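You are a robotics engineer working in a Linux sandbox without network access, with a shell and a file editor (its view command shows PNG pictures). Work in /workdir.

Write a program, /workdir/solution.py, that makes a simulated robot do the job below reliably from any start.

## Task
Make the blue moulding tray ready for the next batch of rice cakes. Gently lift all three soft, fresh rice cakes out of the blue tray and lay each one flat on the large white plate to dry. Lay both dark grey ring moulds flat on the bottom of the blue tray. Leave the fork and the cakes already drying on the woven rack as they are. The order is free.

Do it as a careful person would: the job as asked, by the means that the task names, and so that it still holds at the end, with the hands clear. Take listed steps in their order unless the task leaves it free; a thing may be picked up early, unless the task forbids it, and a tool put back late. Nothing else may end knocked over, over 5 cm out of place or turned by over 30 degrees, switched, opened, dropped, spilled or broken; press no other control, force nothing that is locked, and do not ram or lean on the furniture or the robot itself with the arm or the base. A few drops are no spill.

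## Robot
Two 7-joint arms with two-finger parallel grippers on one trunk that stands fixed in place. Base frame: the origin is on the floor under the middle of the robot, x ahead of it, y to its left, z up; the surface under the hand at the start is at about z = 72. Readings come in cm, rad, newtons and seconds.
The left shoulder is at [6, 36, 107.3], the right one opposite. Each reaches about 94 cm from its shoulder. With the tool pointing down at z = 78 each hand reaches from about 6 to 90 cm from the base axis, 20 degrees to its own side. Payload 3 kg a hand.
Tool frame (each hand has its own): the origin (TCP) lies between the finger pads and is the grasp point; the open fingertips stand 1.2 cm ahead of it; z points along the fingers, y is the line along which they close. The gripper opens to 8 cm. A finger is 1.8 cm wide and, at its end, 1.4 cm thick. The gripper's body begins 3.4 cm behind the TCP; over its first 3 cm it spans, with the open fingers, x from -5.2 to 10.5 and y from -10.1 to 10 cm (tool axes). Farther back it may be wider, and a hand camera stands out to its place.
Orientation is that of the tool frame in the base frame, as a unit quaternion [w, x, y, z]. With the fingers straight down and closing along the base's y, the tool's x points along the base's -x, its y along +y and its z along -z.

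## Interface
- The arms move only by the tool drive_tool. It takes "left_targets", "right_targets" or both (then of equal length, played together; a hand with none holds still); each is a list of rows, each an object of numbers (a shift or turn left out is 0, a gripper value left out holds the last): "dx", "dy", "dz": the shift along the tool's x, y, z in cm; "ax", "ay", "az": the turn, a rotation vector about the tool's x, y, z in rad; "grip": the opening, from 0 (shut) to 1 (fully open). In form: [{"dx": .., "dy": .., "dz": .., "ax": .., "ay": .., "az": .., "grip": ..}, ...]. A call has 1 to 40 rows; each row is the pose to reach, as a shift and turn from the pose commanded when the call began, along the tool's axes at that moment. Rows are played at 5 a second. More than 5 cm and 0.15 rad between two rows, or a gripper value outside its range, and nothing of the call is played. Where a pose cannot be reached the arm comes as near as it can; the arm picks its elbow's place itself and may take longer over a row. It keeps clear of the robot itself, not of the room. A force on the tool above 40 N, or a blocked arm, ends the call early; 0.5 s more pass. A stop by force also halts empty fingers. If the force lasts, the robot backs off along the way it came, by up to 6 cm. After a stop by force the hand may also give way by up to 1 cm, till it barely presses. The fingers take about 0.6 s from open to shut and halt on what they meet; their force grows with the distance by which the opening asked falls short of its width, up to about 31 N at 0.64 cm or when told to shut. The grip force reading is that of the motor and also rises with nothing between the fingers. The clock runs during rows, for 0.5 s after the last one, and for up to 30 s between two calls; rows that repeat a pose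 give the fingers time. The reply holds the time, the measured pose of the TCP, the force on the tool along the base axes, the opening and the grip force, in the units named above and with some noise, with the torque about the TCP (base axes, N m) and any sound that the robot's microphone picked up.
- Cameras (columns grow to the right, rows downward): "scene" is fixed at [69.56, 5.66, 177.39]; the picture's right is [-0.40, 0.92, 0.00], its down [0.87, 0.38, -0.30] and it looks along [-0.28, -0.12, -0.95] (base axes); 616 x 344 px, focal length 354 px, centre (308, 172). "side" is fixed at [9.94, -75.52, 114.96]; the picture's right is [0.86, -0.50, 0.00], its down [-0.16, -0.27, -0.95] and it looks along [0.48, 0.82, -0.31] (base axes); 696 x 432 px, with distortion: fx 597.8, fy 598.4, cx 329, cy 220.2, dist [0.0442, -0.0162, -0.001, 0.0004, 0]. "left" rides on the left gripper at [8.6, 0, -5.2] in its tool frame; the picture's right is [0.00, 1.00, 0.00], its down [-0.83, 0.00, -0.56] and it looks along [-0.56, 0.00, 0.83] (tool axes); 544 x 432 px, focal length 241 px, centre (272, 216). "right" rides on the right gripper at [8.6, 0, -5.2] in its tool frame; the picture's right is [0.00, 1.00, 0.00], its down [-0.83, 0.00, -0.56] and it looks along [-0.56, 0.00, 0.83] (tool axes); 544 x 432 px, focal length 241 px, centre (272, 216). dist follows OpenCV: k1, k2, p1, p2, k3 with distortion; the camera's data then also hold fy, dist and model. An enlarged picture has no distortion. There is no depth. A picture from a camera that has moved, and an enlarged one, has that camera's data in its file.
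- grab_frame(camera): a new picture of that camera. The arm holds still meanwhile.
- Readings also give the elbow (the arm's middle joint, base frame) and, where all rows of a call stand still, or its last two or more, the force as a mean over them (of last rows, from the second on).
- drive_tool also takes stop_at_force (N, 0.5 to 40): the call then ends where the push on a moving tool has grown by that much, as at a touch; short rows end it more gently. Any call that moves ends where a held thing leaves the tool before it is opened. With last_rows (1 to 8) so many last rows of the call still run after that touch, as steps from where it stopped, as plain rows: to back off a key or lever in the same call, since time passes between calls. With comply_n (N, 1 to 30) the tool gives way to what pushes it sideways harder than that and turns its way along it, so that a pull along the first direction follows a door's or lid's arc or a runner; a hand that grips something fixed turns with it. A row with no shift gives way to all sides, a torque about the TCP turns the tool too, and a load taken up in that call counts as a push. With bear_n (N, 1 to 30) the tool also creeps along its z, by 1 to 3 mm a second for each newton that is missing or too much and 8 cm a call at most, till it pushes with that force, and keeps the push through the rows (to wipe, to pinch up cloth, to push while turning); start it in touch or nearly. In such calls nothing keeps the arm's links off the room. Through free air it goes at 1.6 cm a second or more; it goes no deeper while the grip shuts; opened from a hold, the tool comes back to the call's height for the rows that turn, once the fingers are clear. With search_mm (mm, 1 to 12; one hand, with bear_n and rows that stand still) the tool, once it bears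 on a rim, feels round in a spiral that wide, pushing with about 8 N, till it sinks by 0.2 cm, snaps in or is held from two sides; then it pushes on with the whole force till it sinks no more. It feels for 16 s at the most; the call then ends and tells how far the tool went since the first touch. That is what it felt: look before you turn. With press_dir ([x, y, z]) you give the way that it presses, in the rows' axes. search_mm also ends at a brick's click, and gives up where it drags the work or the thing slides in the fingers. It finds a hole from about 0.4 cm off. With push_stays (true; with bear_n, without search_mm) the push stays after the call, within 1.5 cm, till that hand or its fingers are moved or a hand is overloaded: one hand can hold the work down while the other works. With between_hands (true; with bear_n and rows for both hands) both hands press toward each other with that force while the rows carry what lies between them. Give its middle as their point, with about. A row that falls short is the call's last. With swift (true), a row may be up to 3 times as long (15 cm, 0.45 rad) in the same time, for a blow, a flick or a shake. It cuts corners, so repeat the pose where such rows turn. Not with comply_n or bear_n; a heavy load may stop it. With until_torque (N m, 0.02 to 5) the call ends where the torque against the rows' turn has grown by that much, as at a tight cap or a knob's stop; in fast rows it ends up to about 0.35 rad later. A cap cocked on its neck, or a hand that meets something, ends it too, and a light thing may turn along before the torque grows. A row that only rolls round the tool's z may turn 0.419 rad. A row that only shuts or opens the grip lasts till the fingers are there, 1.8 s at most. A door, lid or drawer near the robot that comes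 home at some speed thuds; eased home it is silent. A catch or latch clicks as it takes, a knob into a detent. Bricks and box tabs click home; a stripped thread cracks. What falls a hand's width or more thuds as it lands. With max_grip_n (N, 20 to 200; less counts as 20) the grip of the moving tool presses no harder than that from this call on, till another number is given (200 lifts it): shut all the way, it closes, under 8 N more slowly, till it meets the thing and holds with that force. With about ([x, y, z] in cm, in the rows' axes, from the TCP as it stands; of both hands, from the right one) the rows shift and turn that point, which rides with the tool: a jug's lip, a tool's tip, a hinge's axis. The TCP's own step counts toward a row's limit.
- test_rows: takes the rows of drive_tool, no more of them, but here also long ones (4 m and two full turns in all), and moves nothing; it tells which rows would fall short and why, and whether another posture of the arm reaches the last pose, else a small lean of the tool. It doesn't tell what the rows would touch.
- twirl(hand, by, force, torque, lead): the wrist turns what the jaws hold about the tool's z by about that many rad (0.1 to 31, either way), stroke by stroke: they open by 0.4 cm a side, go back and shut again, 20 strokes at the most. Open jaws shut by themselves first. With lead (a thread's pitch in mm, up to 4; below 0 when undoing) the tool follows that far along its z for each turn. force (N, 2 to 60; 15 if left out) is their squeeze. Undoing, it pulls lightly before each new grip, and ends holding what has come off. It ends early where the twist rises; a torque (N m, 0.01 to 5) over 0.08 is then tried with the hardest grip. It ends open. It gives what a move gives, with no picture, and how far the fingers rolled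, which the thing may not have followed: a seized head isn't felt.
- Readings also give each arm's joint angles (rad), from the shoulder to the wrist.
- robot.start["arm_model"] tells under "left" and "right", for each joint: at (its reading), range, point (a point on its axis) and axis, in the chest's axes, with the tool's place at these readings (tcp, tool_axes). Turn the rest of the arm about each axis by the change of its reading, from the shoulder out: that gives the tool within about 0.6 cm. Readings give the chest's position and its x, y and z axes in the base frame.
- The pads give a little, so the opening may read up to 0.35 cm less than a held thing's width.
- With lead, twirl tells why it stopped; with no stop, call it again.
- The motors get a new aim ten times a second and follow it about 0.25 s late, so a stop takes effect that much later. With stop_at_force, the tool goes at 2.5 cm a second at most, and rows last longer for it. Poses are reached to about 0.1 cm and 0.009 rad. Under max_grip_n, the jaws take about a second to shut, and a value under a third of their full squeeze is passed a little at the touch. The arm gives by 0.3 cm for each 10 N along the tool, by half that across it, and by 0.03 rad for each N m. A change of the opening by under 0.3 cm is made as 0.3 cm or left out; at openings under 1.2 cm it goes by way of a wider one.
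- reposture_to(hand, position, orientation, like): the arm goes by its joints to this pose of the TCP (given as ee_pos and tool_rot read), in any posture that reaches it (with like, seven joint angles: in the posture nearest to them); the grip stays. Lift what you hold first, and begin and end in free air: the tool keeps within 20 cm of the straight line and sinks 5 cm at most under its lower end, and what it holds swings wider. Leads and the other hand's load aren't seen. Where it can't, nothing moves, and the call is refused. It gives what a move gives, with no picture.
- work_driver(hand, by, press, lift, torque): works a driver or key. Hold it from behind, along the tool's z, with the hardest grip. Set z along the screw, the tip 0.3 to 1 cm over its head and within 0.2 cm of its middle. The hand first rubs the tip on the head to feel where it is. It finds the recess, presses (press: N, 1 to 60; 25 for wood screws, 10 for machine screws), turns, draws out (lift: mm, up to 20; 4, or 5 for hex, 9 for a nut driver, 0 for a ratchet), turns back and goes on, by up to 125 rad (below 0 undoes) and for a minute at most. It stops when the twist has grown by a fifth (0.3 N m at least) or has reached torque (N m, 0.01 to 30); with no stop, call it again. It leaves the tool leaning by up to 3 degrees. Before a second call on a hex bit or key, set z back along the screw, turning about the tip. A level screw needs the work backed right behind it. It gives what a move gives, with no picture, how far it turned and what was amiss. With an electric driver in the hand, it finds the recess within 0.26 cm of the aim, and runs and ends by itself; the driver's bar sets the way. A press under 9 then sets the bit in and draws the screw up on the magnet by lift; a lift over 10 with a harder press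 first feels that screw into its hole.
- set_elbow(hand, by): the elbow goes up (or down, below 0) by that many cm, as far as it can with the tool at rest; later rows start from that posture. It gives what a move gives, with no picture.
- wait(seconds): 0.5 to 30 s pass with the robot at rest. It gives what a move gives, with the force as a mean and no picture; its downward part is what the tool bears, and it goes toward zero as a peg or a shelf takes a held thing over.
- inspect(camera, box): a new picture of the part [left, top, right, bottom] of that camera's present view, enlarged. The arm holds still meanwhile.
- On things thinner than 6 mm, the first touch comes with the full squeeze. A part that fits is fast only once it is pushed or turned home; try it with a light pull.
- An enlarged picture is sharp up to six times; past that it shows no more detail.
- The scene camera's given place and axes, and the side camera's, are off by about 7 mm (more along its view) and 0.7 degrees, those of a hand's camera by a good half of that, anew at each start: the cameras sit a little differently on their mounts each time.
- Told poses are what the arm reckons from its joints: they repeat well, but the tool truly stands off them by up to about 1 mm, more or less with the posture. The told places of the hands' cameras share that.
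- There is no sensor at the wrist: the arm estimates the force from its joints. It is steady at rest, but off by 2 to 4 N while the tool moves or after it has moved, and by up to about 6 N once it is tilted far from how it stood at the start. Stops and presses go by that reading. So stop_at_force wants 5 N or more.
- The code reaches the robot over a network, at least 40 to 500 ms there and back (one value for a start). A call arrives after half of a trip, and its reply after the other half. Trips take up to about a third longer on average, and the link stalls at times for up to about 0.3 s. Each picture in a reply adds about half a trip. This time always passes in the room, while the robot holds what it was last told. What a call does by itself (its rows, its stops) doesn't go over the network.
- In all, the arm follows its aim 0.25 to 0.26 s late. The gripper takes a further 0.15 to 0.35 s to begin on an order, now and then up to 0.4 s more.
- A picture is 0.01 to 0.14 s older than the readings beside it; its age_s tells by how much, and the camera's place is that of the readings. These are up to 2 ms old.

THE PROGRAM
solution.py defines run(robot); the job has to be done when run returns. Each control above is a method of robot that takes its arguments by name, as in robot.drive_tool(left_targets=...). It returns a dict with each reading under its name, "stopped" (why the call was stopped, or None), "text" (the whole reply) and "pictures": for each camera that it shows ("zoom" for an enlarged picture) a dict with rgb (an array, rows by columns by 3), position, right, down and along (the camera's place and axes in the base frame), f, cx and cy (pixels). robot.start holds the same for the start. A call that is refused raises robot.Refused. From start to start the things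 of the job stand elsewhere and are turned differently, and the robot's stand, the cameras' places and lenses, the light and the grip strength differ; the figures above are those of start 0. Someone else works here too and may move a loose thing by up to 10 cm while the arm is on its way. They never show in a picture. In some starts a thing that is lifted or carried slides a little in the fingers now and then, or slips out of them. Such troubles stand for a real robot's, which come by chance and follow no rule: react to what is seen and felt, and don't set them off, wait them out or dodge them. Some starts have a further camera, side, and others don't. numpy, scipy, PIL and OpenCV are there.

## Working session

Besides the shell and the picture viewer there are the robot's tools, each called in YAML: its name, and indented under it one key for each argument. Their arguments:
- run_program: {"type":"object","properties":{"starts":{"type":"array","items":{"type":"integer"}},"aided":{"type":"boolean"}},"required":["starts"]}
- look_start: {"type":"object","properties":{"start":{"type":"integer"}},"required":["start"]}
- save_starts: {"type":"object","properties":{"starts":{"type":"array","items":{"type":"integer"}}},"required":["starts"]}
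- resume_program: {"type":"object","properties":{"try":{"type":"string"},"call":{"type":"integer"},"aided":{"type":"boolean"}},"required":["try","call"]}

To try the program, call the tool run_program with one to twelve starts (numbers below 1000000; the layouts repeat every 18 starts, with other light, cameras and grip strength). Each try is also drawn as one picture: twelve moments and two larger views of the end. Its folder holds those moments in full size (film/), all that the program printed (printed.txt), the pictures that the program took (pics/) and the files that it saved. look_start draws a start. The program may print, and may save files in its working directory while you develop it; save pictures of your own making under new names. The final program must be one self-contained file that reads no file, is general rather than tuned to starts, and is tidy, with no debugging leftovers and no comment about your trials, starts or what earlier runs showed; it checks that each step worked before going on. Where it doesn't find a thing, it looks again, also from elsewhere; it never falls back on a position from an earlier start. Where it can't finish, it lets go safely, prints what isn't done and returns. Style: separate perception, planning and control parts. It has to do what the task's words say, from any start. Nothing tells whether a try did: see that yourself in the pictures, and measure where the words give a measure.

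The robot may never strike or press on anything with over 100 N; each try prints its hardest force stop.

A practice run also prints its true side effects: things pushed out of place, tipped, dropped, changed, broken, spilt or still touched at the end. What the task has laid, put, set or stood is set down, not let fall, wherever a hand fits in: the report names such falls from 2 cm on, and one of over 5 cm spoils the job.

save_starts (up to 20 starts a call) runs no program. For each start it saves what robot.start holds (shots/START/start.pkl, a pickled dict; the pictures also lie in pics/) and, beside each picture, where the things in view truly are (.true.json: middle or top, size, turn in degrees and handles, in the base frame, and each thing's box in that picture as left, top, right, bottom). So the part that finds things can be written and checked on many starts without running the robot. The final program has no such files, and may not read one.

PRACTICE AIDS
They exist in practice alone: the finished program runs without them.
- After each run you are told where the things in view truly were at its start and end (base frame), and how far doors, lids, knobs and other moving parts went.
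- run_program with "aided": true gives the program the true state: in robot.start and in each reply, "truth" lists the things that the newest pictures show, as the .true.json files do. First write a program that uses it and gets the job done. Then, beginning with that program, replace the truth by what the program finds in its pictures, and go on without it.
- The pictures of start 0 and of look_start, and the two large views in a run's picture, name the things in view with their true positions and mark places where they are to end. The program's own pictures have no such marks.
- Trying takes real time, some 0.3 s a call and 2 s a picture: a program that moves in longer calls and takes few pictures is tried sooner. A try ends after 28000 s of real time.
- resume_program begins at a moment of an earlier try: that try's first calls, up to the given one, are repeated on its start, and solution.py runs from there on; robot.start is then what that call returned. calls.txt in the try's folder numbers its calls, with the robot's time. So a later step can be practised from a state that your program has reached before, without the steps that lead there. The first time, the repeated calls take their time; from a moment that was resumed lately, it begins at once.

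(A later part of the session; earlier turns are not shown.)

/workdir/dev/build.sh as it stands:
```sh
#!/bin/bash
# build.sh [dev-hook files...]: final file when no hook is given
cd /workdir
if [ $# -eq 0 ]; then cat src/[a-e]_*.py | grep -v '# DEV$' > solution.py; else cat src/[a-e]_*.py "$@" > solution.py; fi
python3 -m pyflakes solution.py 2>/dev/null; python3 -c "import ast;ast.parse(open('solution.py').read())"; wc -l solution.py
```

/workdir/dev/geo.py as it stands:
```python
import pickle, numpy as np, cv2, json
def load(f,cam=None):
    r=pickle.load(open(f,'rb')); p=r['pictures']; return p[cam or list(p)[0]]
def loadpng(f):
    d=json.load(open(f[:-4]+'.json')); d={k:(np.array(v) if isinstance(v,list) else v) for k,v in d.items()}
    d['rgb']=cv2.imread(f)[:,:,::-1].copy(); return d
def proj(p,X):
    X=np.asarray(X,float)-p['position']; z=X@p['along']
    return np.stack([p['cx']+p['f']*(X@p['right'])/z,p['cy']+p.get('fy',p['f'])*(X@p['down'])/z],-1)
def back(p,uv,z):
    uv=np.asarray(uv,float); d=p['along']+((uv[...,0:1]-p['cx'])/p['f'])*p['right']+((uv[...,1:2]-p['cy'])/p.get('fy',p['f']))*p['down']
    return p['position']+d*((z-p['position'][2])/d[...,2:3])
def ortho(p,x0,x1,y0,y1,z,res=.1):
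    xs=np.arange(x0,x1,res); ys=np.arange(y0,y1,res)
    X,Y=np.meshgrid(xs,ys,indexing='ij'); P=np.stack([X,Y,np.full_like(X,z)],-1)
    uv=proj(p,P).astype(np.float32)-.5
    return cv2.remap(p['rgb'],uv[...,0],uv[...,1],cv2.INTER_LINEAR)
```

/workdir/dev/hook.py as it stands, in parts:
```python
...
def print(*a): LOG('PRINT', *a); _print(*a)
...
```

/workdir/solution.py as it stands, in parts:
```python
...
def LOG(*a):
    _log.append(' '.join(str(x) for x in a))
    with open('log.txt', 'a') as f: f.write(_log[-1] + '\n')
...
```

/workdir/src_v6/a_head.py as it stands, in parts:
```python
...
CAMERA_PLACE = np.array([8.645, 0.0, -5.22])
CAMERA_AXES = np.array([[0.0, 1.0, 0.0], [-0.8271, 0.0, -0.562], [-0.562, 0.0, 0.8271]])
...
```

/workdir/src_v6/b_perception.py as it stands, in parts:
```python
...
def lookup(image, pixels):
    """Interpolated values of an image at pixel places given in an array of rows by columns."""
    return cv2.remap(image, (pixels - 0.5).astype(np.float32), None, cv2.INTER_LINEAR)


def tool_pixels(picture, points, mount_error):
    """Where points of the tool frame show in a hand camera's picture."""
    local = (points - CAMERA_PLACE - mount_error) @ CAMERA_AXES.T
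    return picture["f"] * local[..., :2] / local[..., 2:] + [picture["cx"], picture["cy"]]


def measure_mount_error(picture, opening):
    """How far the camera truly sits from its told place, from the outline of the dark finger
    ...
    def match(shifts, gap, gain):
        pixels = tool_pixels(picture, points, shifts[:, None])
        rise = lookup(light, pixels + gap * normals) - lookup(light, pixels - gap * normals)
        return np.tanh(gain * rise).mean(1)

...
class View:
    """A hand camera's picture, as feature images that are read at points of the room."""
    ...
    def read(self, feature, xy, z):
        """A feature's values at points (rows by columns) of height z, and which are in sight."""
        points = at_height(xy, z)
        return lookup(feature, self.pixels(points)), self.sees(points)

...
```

```bash
cd /workdir && sed -n 30,72p runs/045_start137/log.txt | cut -c1-150; echo ...; grep -n -A12 "FAULT" runs/045_start137/log.txt | cut -c1-150; dev/build.sh; md5sum solution.py; grep -c "LOG\|DEV\|truth\|open(" solution.py; awk 'length>100' solution.py | wc -l; sed -n '/^class Job/,$p' solution.py | sed -n '85,225p'
```

```text
under 0.58
   plan_set_down Pose(position=array([80.92,  1.78, 74.71]), angles=array([-0.9,  0.3,  0. ])) cpu 0.2
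19 t 178.6 l 29  [80.98, 1.76, 80.71] [-0.89  0.3  -0.01] F [-1.6, -0.3, -0.5] w 4.0 0.0 J [ 0.25  1.16  0.27  1.03 -0.12  0.72 -0.48]  
20 LOOK left []
grain 1.32
plate outline 49 49
   plate_stays (np.True_, Plate(xy=array([79.31,  4.68])), Plate(xy=array([78.33,  4.62]))) cpu 0.0
   observe plate [('rice', 'plate', '[81.19  7.91]', 0.94), ('rice', 'plate', '[75.56  4.79]', 0.81)] 521
   plan_set_down Pose(position=array([80.92,  1.78, 74.71]), angles=array([-0.9,  0.3,  0. ])) cpu 0.1
21 t 180.3 l 4  [80.94, 1.79, 80.83] [-0.91  0.3   0.  ] F [-1.3, -0.8, -1.5] w 4.0 0.1 J [ 0.25  1.15  0.27  1.04 -0.13  0.7  -0.49]  
22 t 183.3 l 12 {'stop_at_force': 10} [80.92, 1.76, 76.68] [-0.9  0.3 -0. ] F [-0.3, -0.9, 0.3] w 4.0 0.2 J [ 0.26  1.25  0.26  0.96 -0.13  0.69 -0.5 
23 LOOK left []
NCC 0.9 [0 0]
24 t 186.5 l 12  [80.89, 1.68, 92.79] [-0.9  0.3 -0. ] F [-1.2, -0.3, -1.4] w 4.0 0.7 J [ 0.23  0.95  0.29  1.08 -0.1   0.87 -0.48]  
25 LOOK left []
grain 1.29
   observe plate [('rice', 'plate', '[81.02  8.06]', 0.62)] 521
   plan_set_down Pose(position=array([80.64,  1.52, 74.65]), angles=array([-0.9,  0.2,  0. ])) cpu 0.1
26 t 189.5 l 10  [80.59, 1.58, 80.8] [-0.9  0.2  0. ] F [-0.6, -0.4, -0.5] w 4.0 0.3 J [ 0.3   1.2   0.23  0.9  -0.15  0.88 -0.45]  
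27 LOOK left []
grain 1.27
   observe plate [('rice', 'plate', '[75.57  4.61]', 0.92), ('rice', 'plate', '[81.14  7.98]', 0.92)] 521
   plan_set_down Pose(position=array([80.86,  1.22, 74.71]), angles=array([-1.05,  0.3 ,  0.  ])) cpu 0.1
28 t 191.7 l 6  [80.88, 1.22, 80.78] [-1.05  0.3  -0.  ] F [-1.0, 0.1, -0.8] w 4.0 0.1 J [ 0.23  1.19  0.31  0.97 -0.13  0.78 -0.65]  
29 t 194.7 l 12 {'stop_at_force': 10} [80.91, 1.26, 76.77] [-1.05  0.3  -0.  ] F [-0.6, -0.2, 0.3] w 4.0 0.1 J [ 0.25  1.29  0.3   0.89 -0.13  0.76 -0
30 LOOK left []
NCC 0.85 [0 0]
31 t 196.6 l 6 {'stop_at_force': 10} [80.85, 1.22, 75.36] [-1.05  0.3   0.01] F [-0.8, -0.2, -0.5] w 4.0 0.3 J [ 0.26  1.31  0.3   0.88 -0.13  0.73 -0
32 t 198.8 l 8 {'stop_at_force': 5} [80.84, 1.24, 74.76] [-1.05  0.3  -0.01] F [-1.7, -0.3, -0.8] w 4.0 0.1 J [ 0.25  1.34  0.31  0.85 -0.13  0.75 -0.
33 t 200.1 l 1  [80.83, 1.23, 74.77] [-1.05  0.3  -0.01] F [-1.7, -0.2, -0.7] w 5.31 0.0 J [ 0.25  1.34  0.31  0.85 -0.13  0.75 -0.67]  
34 t 202.4 l 9  [80.85, 1.25, 77.25] [-1.05  0.3  -0.01] F [-1.2, -0.2, -0.5] w 5.31 0.1 J [ 0.24  1.27  0.31  0.91 -0.13  0.75 -0.67]  
35 t 204.1 l 5  [80.81, 1.19, 80.9] [-1.05  0.3  -0.01] F [-0.9, -0.8, -0.9] w 5.31 0.1 J [ 0.23  1.18  0.32  0.98 -0.12  0.77 -0.65]  
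36 t 205.2 l 1  [80.81, 1.19, 80.9] [-1.05  0.3  -0.01] F [-0.9, -0.9, -0.9] w 8.0 0.1 J [ 0.23  1.18  0.32  0.98 -0.12  0.77 -0.65]  
37 t 208.8 l 15  [62.98, -3.09, 105.8] [ 0.  -0.1  0. ] F [-0.2, -0.8, -0.4] w 8.0 0.0 J [0.51 0.52 0.1  1.35 0.   1.35 0.61]  
38 LOOK left []
   measure_mount_error (array([ 0.14,  0.4 , -0.74]), np.float64(0.4828389286994934)) cpu 0.1
39 t 211.6 l 9  [41.3, -5.05, 104.14] [ 0.   -0.35  0.  ] F [1.5, -1.7, -0.8] w 8.0 0.1 J [0.57 0.15 0.22 1.93 0.22 1.32 0.71]  
40 LOOK left []
   measure_mount_error (array([ 0.15,  0.41, -0.75]), np.float64(0.5087554454803467)) cpu 0.2
   read_scene ({'tray': Tray(xy=array([36.22,  2.41]), yaw=np.float64(1.4092320927271023)), 'plate': Plate(xy=array([79.56,  4.43]))}, [('rice', 'plat
   plan_grasp (Pose(position=array([63.83, 18.13, 73.22]), angles=array([ 0., -0.,  0.])), np.float64(1.8340884366807586e-15)) cpu 0.1
   plan_grasp (Pose(position=array([74.66, 19.65, 73.22]), angles=array([-1.2, -0. ,  0. ])), np.float64(0.5439999999999996)) cpu 0.1
   plan_set_down Pose(position=array([40.35, -3.33, 73.75]), angles=array([ 0., -0.,  0.])) cpu 0.1
...
91:PRINT FAULT travel cut short at [52.16  7.5  82.62]
92-53 t 243.4 l 12  [62.0, 16.63, 82.59] [ 0.01 -0.    0.  ] F [0.4, 0.6, -0.4] w 4.58 0.1 J [ 0.33  0.51  0.01  2.05 -0.    0.59  0.34] stopped in ro
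93-54 t 244.6 l 1  [61.94, 16.6, 82.64] [ 0.01 -0.    0.  ] F [0.3, -0.9, -0.3] w 6.98 0.1 J [ 0.33  0.51  0.01  2.06 -0.    0.58  0.34]  
94-55 t 247.0 l 9  [61.99, 16.62, 85.09] [ 0.01 -0.    0.  ] F [-0.4, -0.5, -0.7] w 6.98 0.2 J [ 0.33  0.46  0.01  2.06 -0.    0.63  0.34]  
95-56 t 248.4 l 4  [62.0, 16.62, 85.09] [ 0.01 -0.    0.  ] F [-0.4, -0.5, -0.7] w 6.98 0.1 J [ 0.33  0.46  0.01  2.06 -0.    0.63  0.34]  
96-57 t 249.4 l 1  [62.0, 16.62, 85.09] [ 0.01 -0.    0.  ] F [-0.4, -0.5, -0.8] w 7.97 0.0 J [ 0.33  0.46  0.01  2.06 -0.    0.63  0.34]  
97-PRINT Looking again: injected.
98-58 t 252.2 l 11  [63.05, -3.01, 105.98] [-0.  -0.1 -0. ] F [-0.9, -0.2, -0.3] w 7.97 0.0 J [0.51 0.52 0.1  1.35 0.01 1.36 0.59]  
99-59 LOOK left []
100-60 t 254.8 l 9  [41.35, -4.95, 104.09] [ 0.   -0.34  0.  ] F [0.7, -0.3, -1.0] w 7.97 0.1 J [0.57 0.15 0.22 1.93 0.21 1.32 0.71]  
101-61 LOOK left []
102-   read_scene ({'tray': Tray(xy=array([36.2 ,  2.39]), yaw=np.float64(1.4097540219360116)), 'plate': Plate(xy=array([79.55,  4.44]))}, [('rice', '
103-   plan_grasp (Pose(position=array([59.45, 14.65, 73.22]), angles=array([ 0., -0.,  0.])), np.float64(1.8340884366807586e-15)) cpu 0.1
1308 solution.py
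4bbcade989e14fb7a23ff43c328a6883  solution.py
0
0

    def lower(self, pose, beyond, tolerance):
        """Lower the hand to a pose. False if it met something on its way down. A ring that has
        tilted in the fingers touches early, which will do: it tips flat as it is let go."""
        droop = RING_DROOP if self.arm.load is RING else 0
        if self.arm.descend(pose, beyond, tolerance) > tolerance + droop:
            self.balks.append(pose)
            self.arm.rise(2.5)
            return False
        return True

    def lift_cake(self, cake):
        """Close on a cake and raise it a little. Whether it comes along."""
        arm = self.arm
        hold = CAKE_HOLDS[np.clip(self.attempts_on(cake), 1, len(CAKE_HOLDS)) - 1]
        arm.set_opening(hold + 0.45)
        arm.set_opening(hold)
        arm.rise(1.2)
        before = arm.look()
        arm.rise(0.7)
        after = arm.look()
        held = shows_rice(after) and cake_slide(before, after) < 0.35
        self.overturned |= held and shows_underside(after)
        return held

    def lift_ring(self, ring):
        """Close on a ring, draw it out from under any rim and raise it a little. Whether it is
        held across; if not, whatever the fingers have is lowered again."""
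        arm = self.arm
        arm.rise(RING.gap)
        arm.set_opening(0, max_grip_n=GRIP_FORCE)
        free = arm.pose.moved(at_height(way_out(self.scene, ring), 0))
        arm.follow([arm.pose.raised(0.3), free.raised(0.3), free.raised(1.5)], CAREFUL)
        if arm.opening > 2 * RING.radius - 0.8:
            return True
        arm.follow([free], CREEP, stop_at_force=TOUCH_FORCE)
        return False

    def take(self, thing, pose):
        """Grip a thing with the fingertips on the ground beside it."""
        self.arm.set_opening(thing.kind.approach)
        self.go_above(pose)
        if not self.lower(pose, beyond=0.7, tolerance=0.6):
            raise StepFailed("the hand met something on its way down")
        self.scene.things.remove(thing)
        self.arm.load = thing.kind
        if not (self.lift_cake(thing) if thing.kind is CAKE else self.lift_ring(thing)):
            self.balks.append(pose)
            raise StepFailed(f"the {thing.kind.name} did not come up with the hand")
        self.to_lay_anew = [other for other in self.to_lay_anew if not other.among([thing])]

    def carry_to(self, pose):
        """Carry the load to a pose and look from there; None if the hand did not get there."""
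        arm, kind = self.arm, self.arm.load
        arrived = arm.travel(pose)
        view = arm.look()
        if not (shows_rice(view) if kind is CAKE else arm.opening > RING.radius):
            arm.load = None
            raise StepFailed(f"the {kind.name} slipped out of the hand")
        return view if arrived else None

    def find_again(self, name):
        """Look for a dish with the load in the hand. Whether it has moved."""
        known = self.scene.dishes[name]
        looks = sorted(FIRST_LOOKS + FURTHER_LOOKS,
                       key=lambda look: distance(look[0], known.xy - [LOOK_AHEAD[name], 0]))
        for pose in [self.arm.pose.aloft().raised(12)] + [camera_pose(*look) for look in looks]:
            view = reachable(self.arm.side, pose.position, pose.angles) and self.carry_to(pose)
            dish = view and FIND_DISH[name](view)
            if dish:
                self.scene.move_dish(name, dish)
                observe(view, self.scene, name, (CAKE, RING))
                return distance(dish.xy, known.xy) > 1
        raise StepFailed(f"the {name} is not to be found")

    def bring_near(self, pose, from_above):
        """Lower the load till it is just short of a pose, and look from there. It must still sit
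        in the fingers as it did in the view from above."""
        arm, kind = self.arm, self.arm.load
        self.go_above(pose)
        arm.follow([pose.raised(2.0)], CAREFUL, stop_at_force=BUMP_FORCE)
        view = arm.look()
        slipped = cake_slide(from_above, view) > 0.6 if kind is CAKE else arm.opening < RING.radius
        if slipped:
            self.let_go()
            raise StepFailed(f"the {kind.name} slipped on its way down")
        return view

    def bring_down(self, like):
        """Carry the load to its destination and lower it to the floor. Seen from above, and again
        from just short of the floor, the dish must be in its place; if not, it is looked for."""
        kind, name, sure = self.arm.load, self.arm.load.destination, False
        beyond, tolerance = (0, 0.15) if kind is CAKE else (0.9, 1.2)
        for _ in range(6):
            hover = plan_set_down(self.scene, kind, self.arm.side, like, self.balks)
            view = self.carry_to(hover)
            if view is None:
                self.balks.append(hover)
                continue
            stays = sure or DISH_STAYS[name](view, self.scene.dishes[name])
            if stays:
                observe(view, self.scene, name, [kind])
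                like = (hover.angles[0], *like[1:])
                pose = plan_set_down(self.scene, kind, self.arm.side, like, self.balks)
                view = self.bring_near(pose, view)
                stays = sure or DISH_STAYS[name](view, self.scene.dishes[name])
            if stays and self.lower(pose, beyond, tolerance):
                return
            sure = not stays and not self.find_again(name)
        raise StepFailed(f"the {kind.name} could not be brought to the {name}")

    def put_back(self, pose):
        """Lower the load where it was taken, once the hand is above that place."""
        if self.arm.load and any(self.arm.travel(pose) for _ in range(2)):
            self.arm.descend(pose, beyond=0.7, tolerance=0.6)

    def let_go(self):
        """Open the hand where it is, and raise it."""
        arm = self.arm
        if arm.load:
            arm.set_opening(arm.load.release)
            arm.load = None
        arm.follow([arm.pose.raised(2.5)], CAREFUL)
        arm.follow([arm.pose.aloft()], LOADED)
        arm.set_opening(FULL_OPENING)

    def transfer(self, thing):
        """Move a thing to its destination. If that fails, it is put back."""
        thing, pose = self.approach(thing)
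        if thing not in self.waiting():
            return
        try:
            self.take(thing, pose)
            self.before_loss = list(self.scene.things)
            try:
                self.bring_down(pose.angles)
            except StepFailed:
                self.put_back(pose)
                raise
        finally:
            self.let_go()
```

```bash
cd /workdir && sed -n 73,93p runs/045_start137/log.txt | sed 's/J \[[^]]*\]//' | cut -c1-230; sed -n 102,135p runs/045_start137/log.txt | sed 's/J \[[^]]*\]//' | cut -c1-170; ls runs/045_start137/pics | grep png | tr '\n' ' '; echo; echo "real ring slips in uninjected runs:"; for d in runs/*_start*; do if [ -f $d/printed.txt ] && grep -q "ring mould slipped" $d/printed.txt && ! grep -q "dev fault" $d/solution.py; then echo $d; fi; done
```

```text
   plan_grasp (Pose(position=array([63.83, 18.13, 73.22]), angles=array([ 0., -0.,  0.])), np.float64(5.551115123125783e-16)) cpu 0.1
41 t 216.6 l 13  [63.84, 18.05, 80.61] [-0. -0. -0.] F [0.9, -0.8, 0.8] w 8.0 0.0   
42 LOOK left []
   measure_mount_error (array([ 0.15,  0.41, -0.74]), np.float64(0.5980123281478882)) cpu 0.2
   observe rack [('ring', 'rack', '[63.95 18.22]', 1.0), ('ring', 'rack', '[74.93 19.67]', 0.94)] 526
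   plan_grasp (Pose(position=array([63.95, 18.22, 73.22]), angles=array([ 0., -0.,  0.])), np.float64(5.551115123125783e-16)) cpu 0.1
43 t 218.2 l 1  [63.92, 18.02, 80.62] [-0. -0. -0.] F [1.0, -0.7, -0.3] w 7.39 0.0   
44 t 219.6 l 4  [63.87, 18.19, 80.81] [-0. -0. -0.] F [0.8, -0.8, -0.7] w 7.39 0.0   
45 t 223.4 l 16 {'stop_at_force': 10} [63.97, 18.24, 74.41] [ 0.01 -0.    0.  ] F [-0.2, -0.3, 0.4] w 7.39 0.1   
46 t 226.8 l 16 {'stop_at_force': 5} [64.02, 18.22, 73.18] [-0.  0.  0.] F [-0.7, -0.2, -0.6] w 7.39 0.0  stopped in row 13 (left hand): the force on the tool changed by as much as was asked; the commanded pose now l 
47 t 228.2 l 4  [64.02, 18.2, 73.33] [-0.  0.  0.] F [-0.7, 0.1, -0.8] w 7.39 0.1   
48 t 230.0 l 1 {'max_grip_n': 20} [64.02, 18.2, 73.32] [-0.  0.  0.] F [-0.6, 0.1, -0.7] w 5.79 18.2   
   way_out [0. 0.] cpu 0.0
49 t 232.0 l 7  [64.07, 18.19, 74.9] [-0.  0.  0.] F [-0.7, 0.1, -0.8] w 5.79 18.6   
   plan_set_down Pose(position=array([40.35, -3.33, 73.75]), angles=array([ 0., -0.,  0.])) cpu 0.2
50 t 237.9 l 26  [40.29, -3.39, 82.49] [-0.  0.  0.] F [-0.1, 0.9, 0.0] w 5.73 16.4   
51 LOOK left []
52 t 241.1 l 12  [52.16, 7.5, 82.62] [-0. -0.  0.] F [-0.6, -0.3, -0.2] w 5.73 16.3   
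PRINT FAULT travel cut short at [52.16  7.5  82.62]
53 t 243.4 l 12  [62.0, 16.63, 82.59] [ 0.01 -0.    0.  ] F [0.4, 0.6, -0.4] w 4.58 0.1  stopped in row 10 (left hand): the held thing left the tool; the commanded pose is now the measured one 
54 t 244.6 l 1  [61.94, 16.6, 82.64] [ 0.01 -0.    0.  ] F [0.3, -0.9, -0.3] w 6.98 0.1   
   read_scene ({'tray': Tray(xy=array([36.2 ,  2.39]), yaw=np.float64(1.4097540219360116)), 'plate': Plate(xy=array([79.55,  4.44]))}, [('rice', 'plate', '[81.12  0.93]',
   plan_grasp (Pose(position=array([59.45, 14.65, 73.22]), angles=array([ 0., -0.,  0.])), np.float64(1.8340884366807586e-15)) cpu 0.1
   plan_set_down Pose(position=array([40.33, -3.35, 73.75]), angles=array([ 0., -0.,  0.])) cpu 0.1
   plan_grasp (Pose(position=array([59.45, 14.65, 73.22]), angles=array([ 0., -0.,  0.])), np.float64(5.551115123125783e-16)) cpu 0.1
62 t 259.2 l 12  [59.37, 14.73, 80.73] [-0.   -0.01 -0.  ] F [-1.1, -1.7, 1.0] w 7.97 0.1   
63 LOOK left []
   observe rack [('ring', 'rack', '[59.56 14.71]', 1.0), ('ring', 'rack', '[74.89 19.76]', 0.79)] 528
   plan_grasp (Pose(position=array([59.56, 14.71, 73.22]), angles=array([ 0., -0.,  0.])), np.float64(5.551115123125783e-16)) cpu 0.1
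64 t 260.5 l 1  [59.36, 14.71, 80.75] [-0.   -0.01 -0.  ] F [-1.2, -1.6, 0.9] w 7.39 0.0   
65 t 261.9 l 4  [59.49, 14.67, 80.77] [ 0.01  0.   -0.  ] F [0.0, -0.4, 0.2] w 7.39 0.1   
66 t 265.7 l 16 {'stop_at_force': 10} [59.57, 14.7, 74.47] [-0.  0.  0.] F [0.3, -1.0, 0.0] w 7.39 0.0   
67 t 268.9 l 17 {'stop_at_force': 5} [59.64, 14.68, 73.19] [-0. -0.  0.] F [-0.2, -0.1, 0.5] w 7.39 0.0  stopped in row 13 (left hand): the force on the tool changed by a
68 t 270.3 l 4  [59.62, 14.73, 73.32] [-0.  0.  0.] F [-0.7, -0.1, 0.2] w 7.39 0.0   
69 t 271.9 l 1 {'max_grip_n': 20} [59.64, 14.69, 73.44] [-0.  0.  0.] F [-0.8, -0.5, 0.7] w 5.76 18.1   
   way_out [0. 0.] cpu 0.0
70 t 273.9 l 7  [59.63, 14.73, 74.88] [-0.  0.  0.] F [0.5, -0.8, -2.2] w 5.76 18.5   
   plan_set_down Pose(position=array([40.33, -3.35, 73.75]), angles=array([ 0., -0.,  0.])) cpu 0.2
71 t 279.1 l 22  [40.4, -3.34, 82.64] [-0.   -0.01  0.  ] F [0.2, 0.5, -0.7] w 5.76 18.4   
72 LOOK left []
tray_stays 0.0 0.0
   observe tray [] 489
   plan_set_down Pose(position=array([40.33, -3.35, 73.75]), angles=array([ 0., -0.,  0.])) cpu 0.2
73 t 280.9 l 4  [40.3, -3.37, 82.52] [-0.  0.  0.] F [-0.2, -0.1, -0.5] w 5.76 18.4   
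74 t 284.9 l 17 {'stop_at_force': 10} [40.29, -3.42, 75.8] [0.01 0.   0.  ] F [-0.3, -0.8, 0.5] w 5.76 18.7   
75 LOOK left []
tray_stays 0.0 0.0
76 t 286.4 l 4 {'stop_at_force': 10} [40.35, -3.32, 75.49] [ 0.   -0.01  0.  ] F [-0.3, -0.7, -1.0] w 5.76 18.3   
77 t 290.2 l 21 {'stop_at_force': 5} [40.37, -3.34, 73.71] [ 0.   -0.   -0.01] F [-1.3, -0.4, -0.5] w 5.76 18.7  stopped in row 16 (left hand): the force on the tool chan
78 t 291.2 l 1  [40.37, -3.34, 73.71] [ 0.   -0.   -0.01] F [-1.4, -0.4, -0.9] w 6.98 0.0   
79 t 293.6 l 9  [40.37, -3.33, 76.23] [ 0.   -0.   -0.01] F [-0.8, -0.9, -1.3] w 6.98 0.1   
80 t 295.4 l 6  [40.35, -3.35, 80.76] [ 0. -0. -0.] F [-0.8, 0.5, -2.0] w 6.98 0.1   
81 t 296.4 l 1  [40.34, -3.34, 80.78] [ 0. -0. -0.] F [-0.8, 0.4, -1.7] w 7.97 0.1   
82 t 298.8 l 9  [41.34, -4.93, 104.18] [-0.   -0.35 -0.  ] F [0.6, 0.0, -1.7] w 7.97 0.0   
83 LOOK left []
086_left.png 090_right.png 092_right.png 096_left.png 105_left.png 108_left.png 110_left.png 114_left.png 116_left.png 118_left.png 122_left.png 131_left.png 133_left.png 136_left.png 146_left.png 155_left.png 158_left.png 160_left.png 170_left.png 174_left.png 182_left.png 185_left.png 187_left.png 197_left.png 200_left.png 209_left.png 211_left.png 
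real ring slips in uninjected runs:
```

```bash
cd /workdir && python3 - <<'EOF'
import cv2,numpy as np
fs=['045_start137/pics/146','045_start137/pics/170','045_start137/pics/197','042_start137/pics/138']
ims=[]
for f in fs:
    im=cv2.imread(f'runs/{f}_left.png')[190:370,150:400]; im=cv2.resize(im,None,fx=1.7,fy=1.7,interpolation=cv2.INTER_CUBIC)
    cv2.putText(im,f[:3]+':'+f[-3:],(5,22),0,0.8,(0,255,255),2); ims.append(im)
cv2.imwrite('/tmp/o.png',np.hstack(ims))
EOF
cat > /tmp/t9.py <<'EOF'
import glob,re,os
import numpy as np
rows=[]
for d in sorted(glob.glob('/workdir/runs/*_start*')):
    if not os.path.exists(d+'/log.txt') or int(os.path.basename(d)[:3])<10: continue
    L=[l for l in open(d+'/log.txt')]
    for i,l in enumerate(L):
        if 'max_grip_n' in l:
            seq=[]
            for k in L[i+1:i+16]:
                if 'FAULT' in k: break
                m=re.match(r'\d+ t [\d.]+ [lr] .* w ([\d.]+) ([\d.]+) ',k)
                if m:
                    w,f=map(float,m.groups())
                    if w>6.3: break
                    seq.append((w,f))
            if len(seq)>=2 and seq[0][0]>5.2: rows.append((seq[0][0]-seq[1][0],seq[0][1]-seq[1][1],d[14:],seq[:2]))
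print(len(rows)); print('width change after carry',np.percentile([r[0] for r in rows],[50,90,97,100]).round(2))
for r in sorted(rows)[-8:]: print(r[2],r[3])
EOF
python3 /tmp/t9.py
```

```text
149
width change after carry [0.   0.03 0.08 0.15]
010_start39 [(5.87, 16.5), (5.81, 20.1)]
011_start43 [(5.86, 17.9), (5.78, 19.6)]
033_start101 [(5.89, 17.1), (5.81, 17.0)]
036_start118 [(5.85, 18.7), (5.77, 16.3)]
012_start53 [(5.88, 19.7), (5.79, 19.6)]
045_start137 [(5.86, 17.4), (5.76, 18.8)]
022_start66 [(5.9, 18.1), (5.78, 18.2)]
033_start101 [(5.93, 17.5), (5.78, 15.9)]
```

View /tmp/o.png

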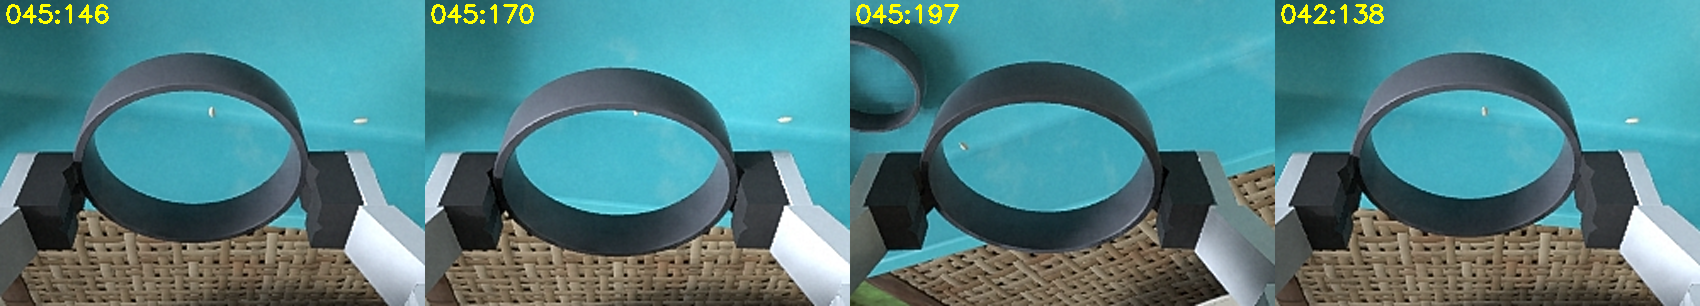

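```bash
cd /workdir && cat > /tmp/t10.py <<'EOF'
exec(open('/workdir/dev/rp.py').read())
from multiprocessing import Pool
def tcp(p):
    ax=np.array([p['right'],p['down'],p['along']]); return p['position']-(CAMERA_AXES@CAMERA_PLACE)@ax
def depth(p,me):
    """how far along the fingers the ring's near wall sits, and its tilt from the far wall"""
    v=View(p,me,5.8,True); zs=np.arange(-1.5,3.0,0.02); out=[]
    for x in (2.95,-2.6):
        px=tool_pixels(p,np.stack([np.full_like(zs,x),0*zs,zs],1),me)
        grey=lookup(v.blue,px[None])[0]<0.3
        out.append(zs[grey])
    near=out[0]
    if not len(near): return None
    runs=np.split(near,np.flatnonzero(np.diff(near)>0.05)+1); r=max(runs,key=lambda r:r[-1])
    return round(float(r[-1]),2) if 0.8<r[-1]-r[0]<1.9 else None
def one(d):
    fs=[f for f in sorted(glob.glob(d+'/pics/*.png')) if not os.path.basename(f).startswith('000')]
    P=[geo.loadpng(f) for f in fs]; S=[f.split('_')[-1][:-4] for f in fs]; me={}
    for p,s in zip(P,S):
        if p['position'][2]>110 and len(me.setdefault(s,[]))<2: me[s].append(measure_mount_error(p,8.0))
    res=[]
    for i in range(2,len(P)-1):
        a,b,c=tcp(P[i-1]),tcp(P[i]),tcp(P[i+1])
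        if 80<a[2]<81.5 and a[0]>49 and 80<b[2]<83 and b[0]<48 and c[2]<78 and S[i] in me:
            m=max(me[S[i]],key=lambda e:e[1])[0]; res.append((depth(P[i],m),depth(P[i+1],m)))
    return d[14:],res
if __name__=='__main__':
    with Pool(2) as pool:
        for d,r in pool.map(one,sorted(glob.glob('/workdir/runs/03[678]_start*')+glob.glob('/workdir/runs/04[25]_start*'))): print(d,r)
EOF
python3 /tmp/t10.py
```

```text
036_start118 [(1.46, 1.42), (1.46, 1.44)]
036_start123 [(1.6, 1.62), (1.16, 1.0)]
037_start124 [(1.54, 1.46), (1.62, 1.6)]
037_start125 [(1.48, 1.46), (1.58, 1.6)]
037_start126 [(1.46, 1.44), (1.44, 1.38)]
037_start127 [(1.42, 1.42), (1.8, None)]
037_start128 [(1.56, 1.42), (1.46, 1.22)]
037_start129 [(1.42, 1.44), (1.6, 1.6)]
037_start130 [(1.58, 1.56), (1.48, 1.48)]
037_start131 [(1.26, 1.24), (1.34, 1.34)]
037_start132 [(1.36, 0.88), (1.16, None)]
038_start133 [(1.44, 1.82), (1.86, 1.88)]
038_start134 [(1.78, None), (1.62, 1.64)]
038_start135 [(None, None), (None, None)]
038_start136 [(1.44, 1.44), (1.48, 1.6)]
038_start137 [(1.44, 1.46), (-0.14, -0.12)]
038_start138 [(1.68, 1.58), (1.5, 1.46)]
038_start139 [(1.3, 1.22), (1.36, 1.34)]
038_start140 [(1.34, 1.32), (1.42, 1.4)]
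038_start141 [(1.42, 1.4), (1.36, 1.34)]
042_start137 [(2.14, 2.08), (1.5, None)]
045_start137 [(1.52, 1.48), (1.56, None)]
```

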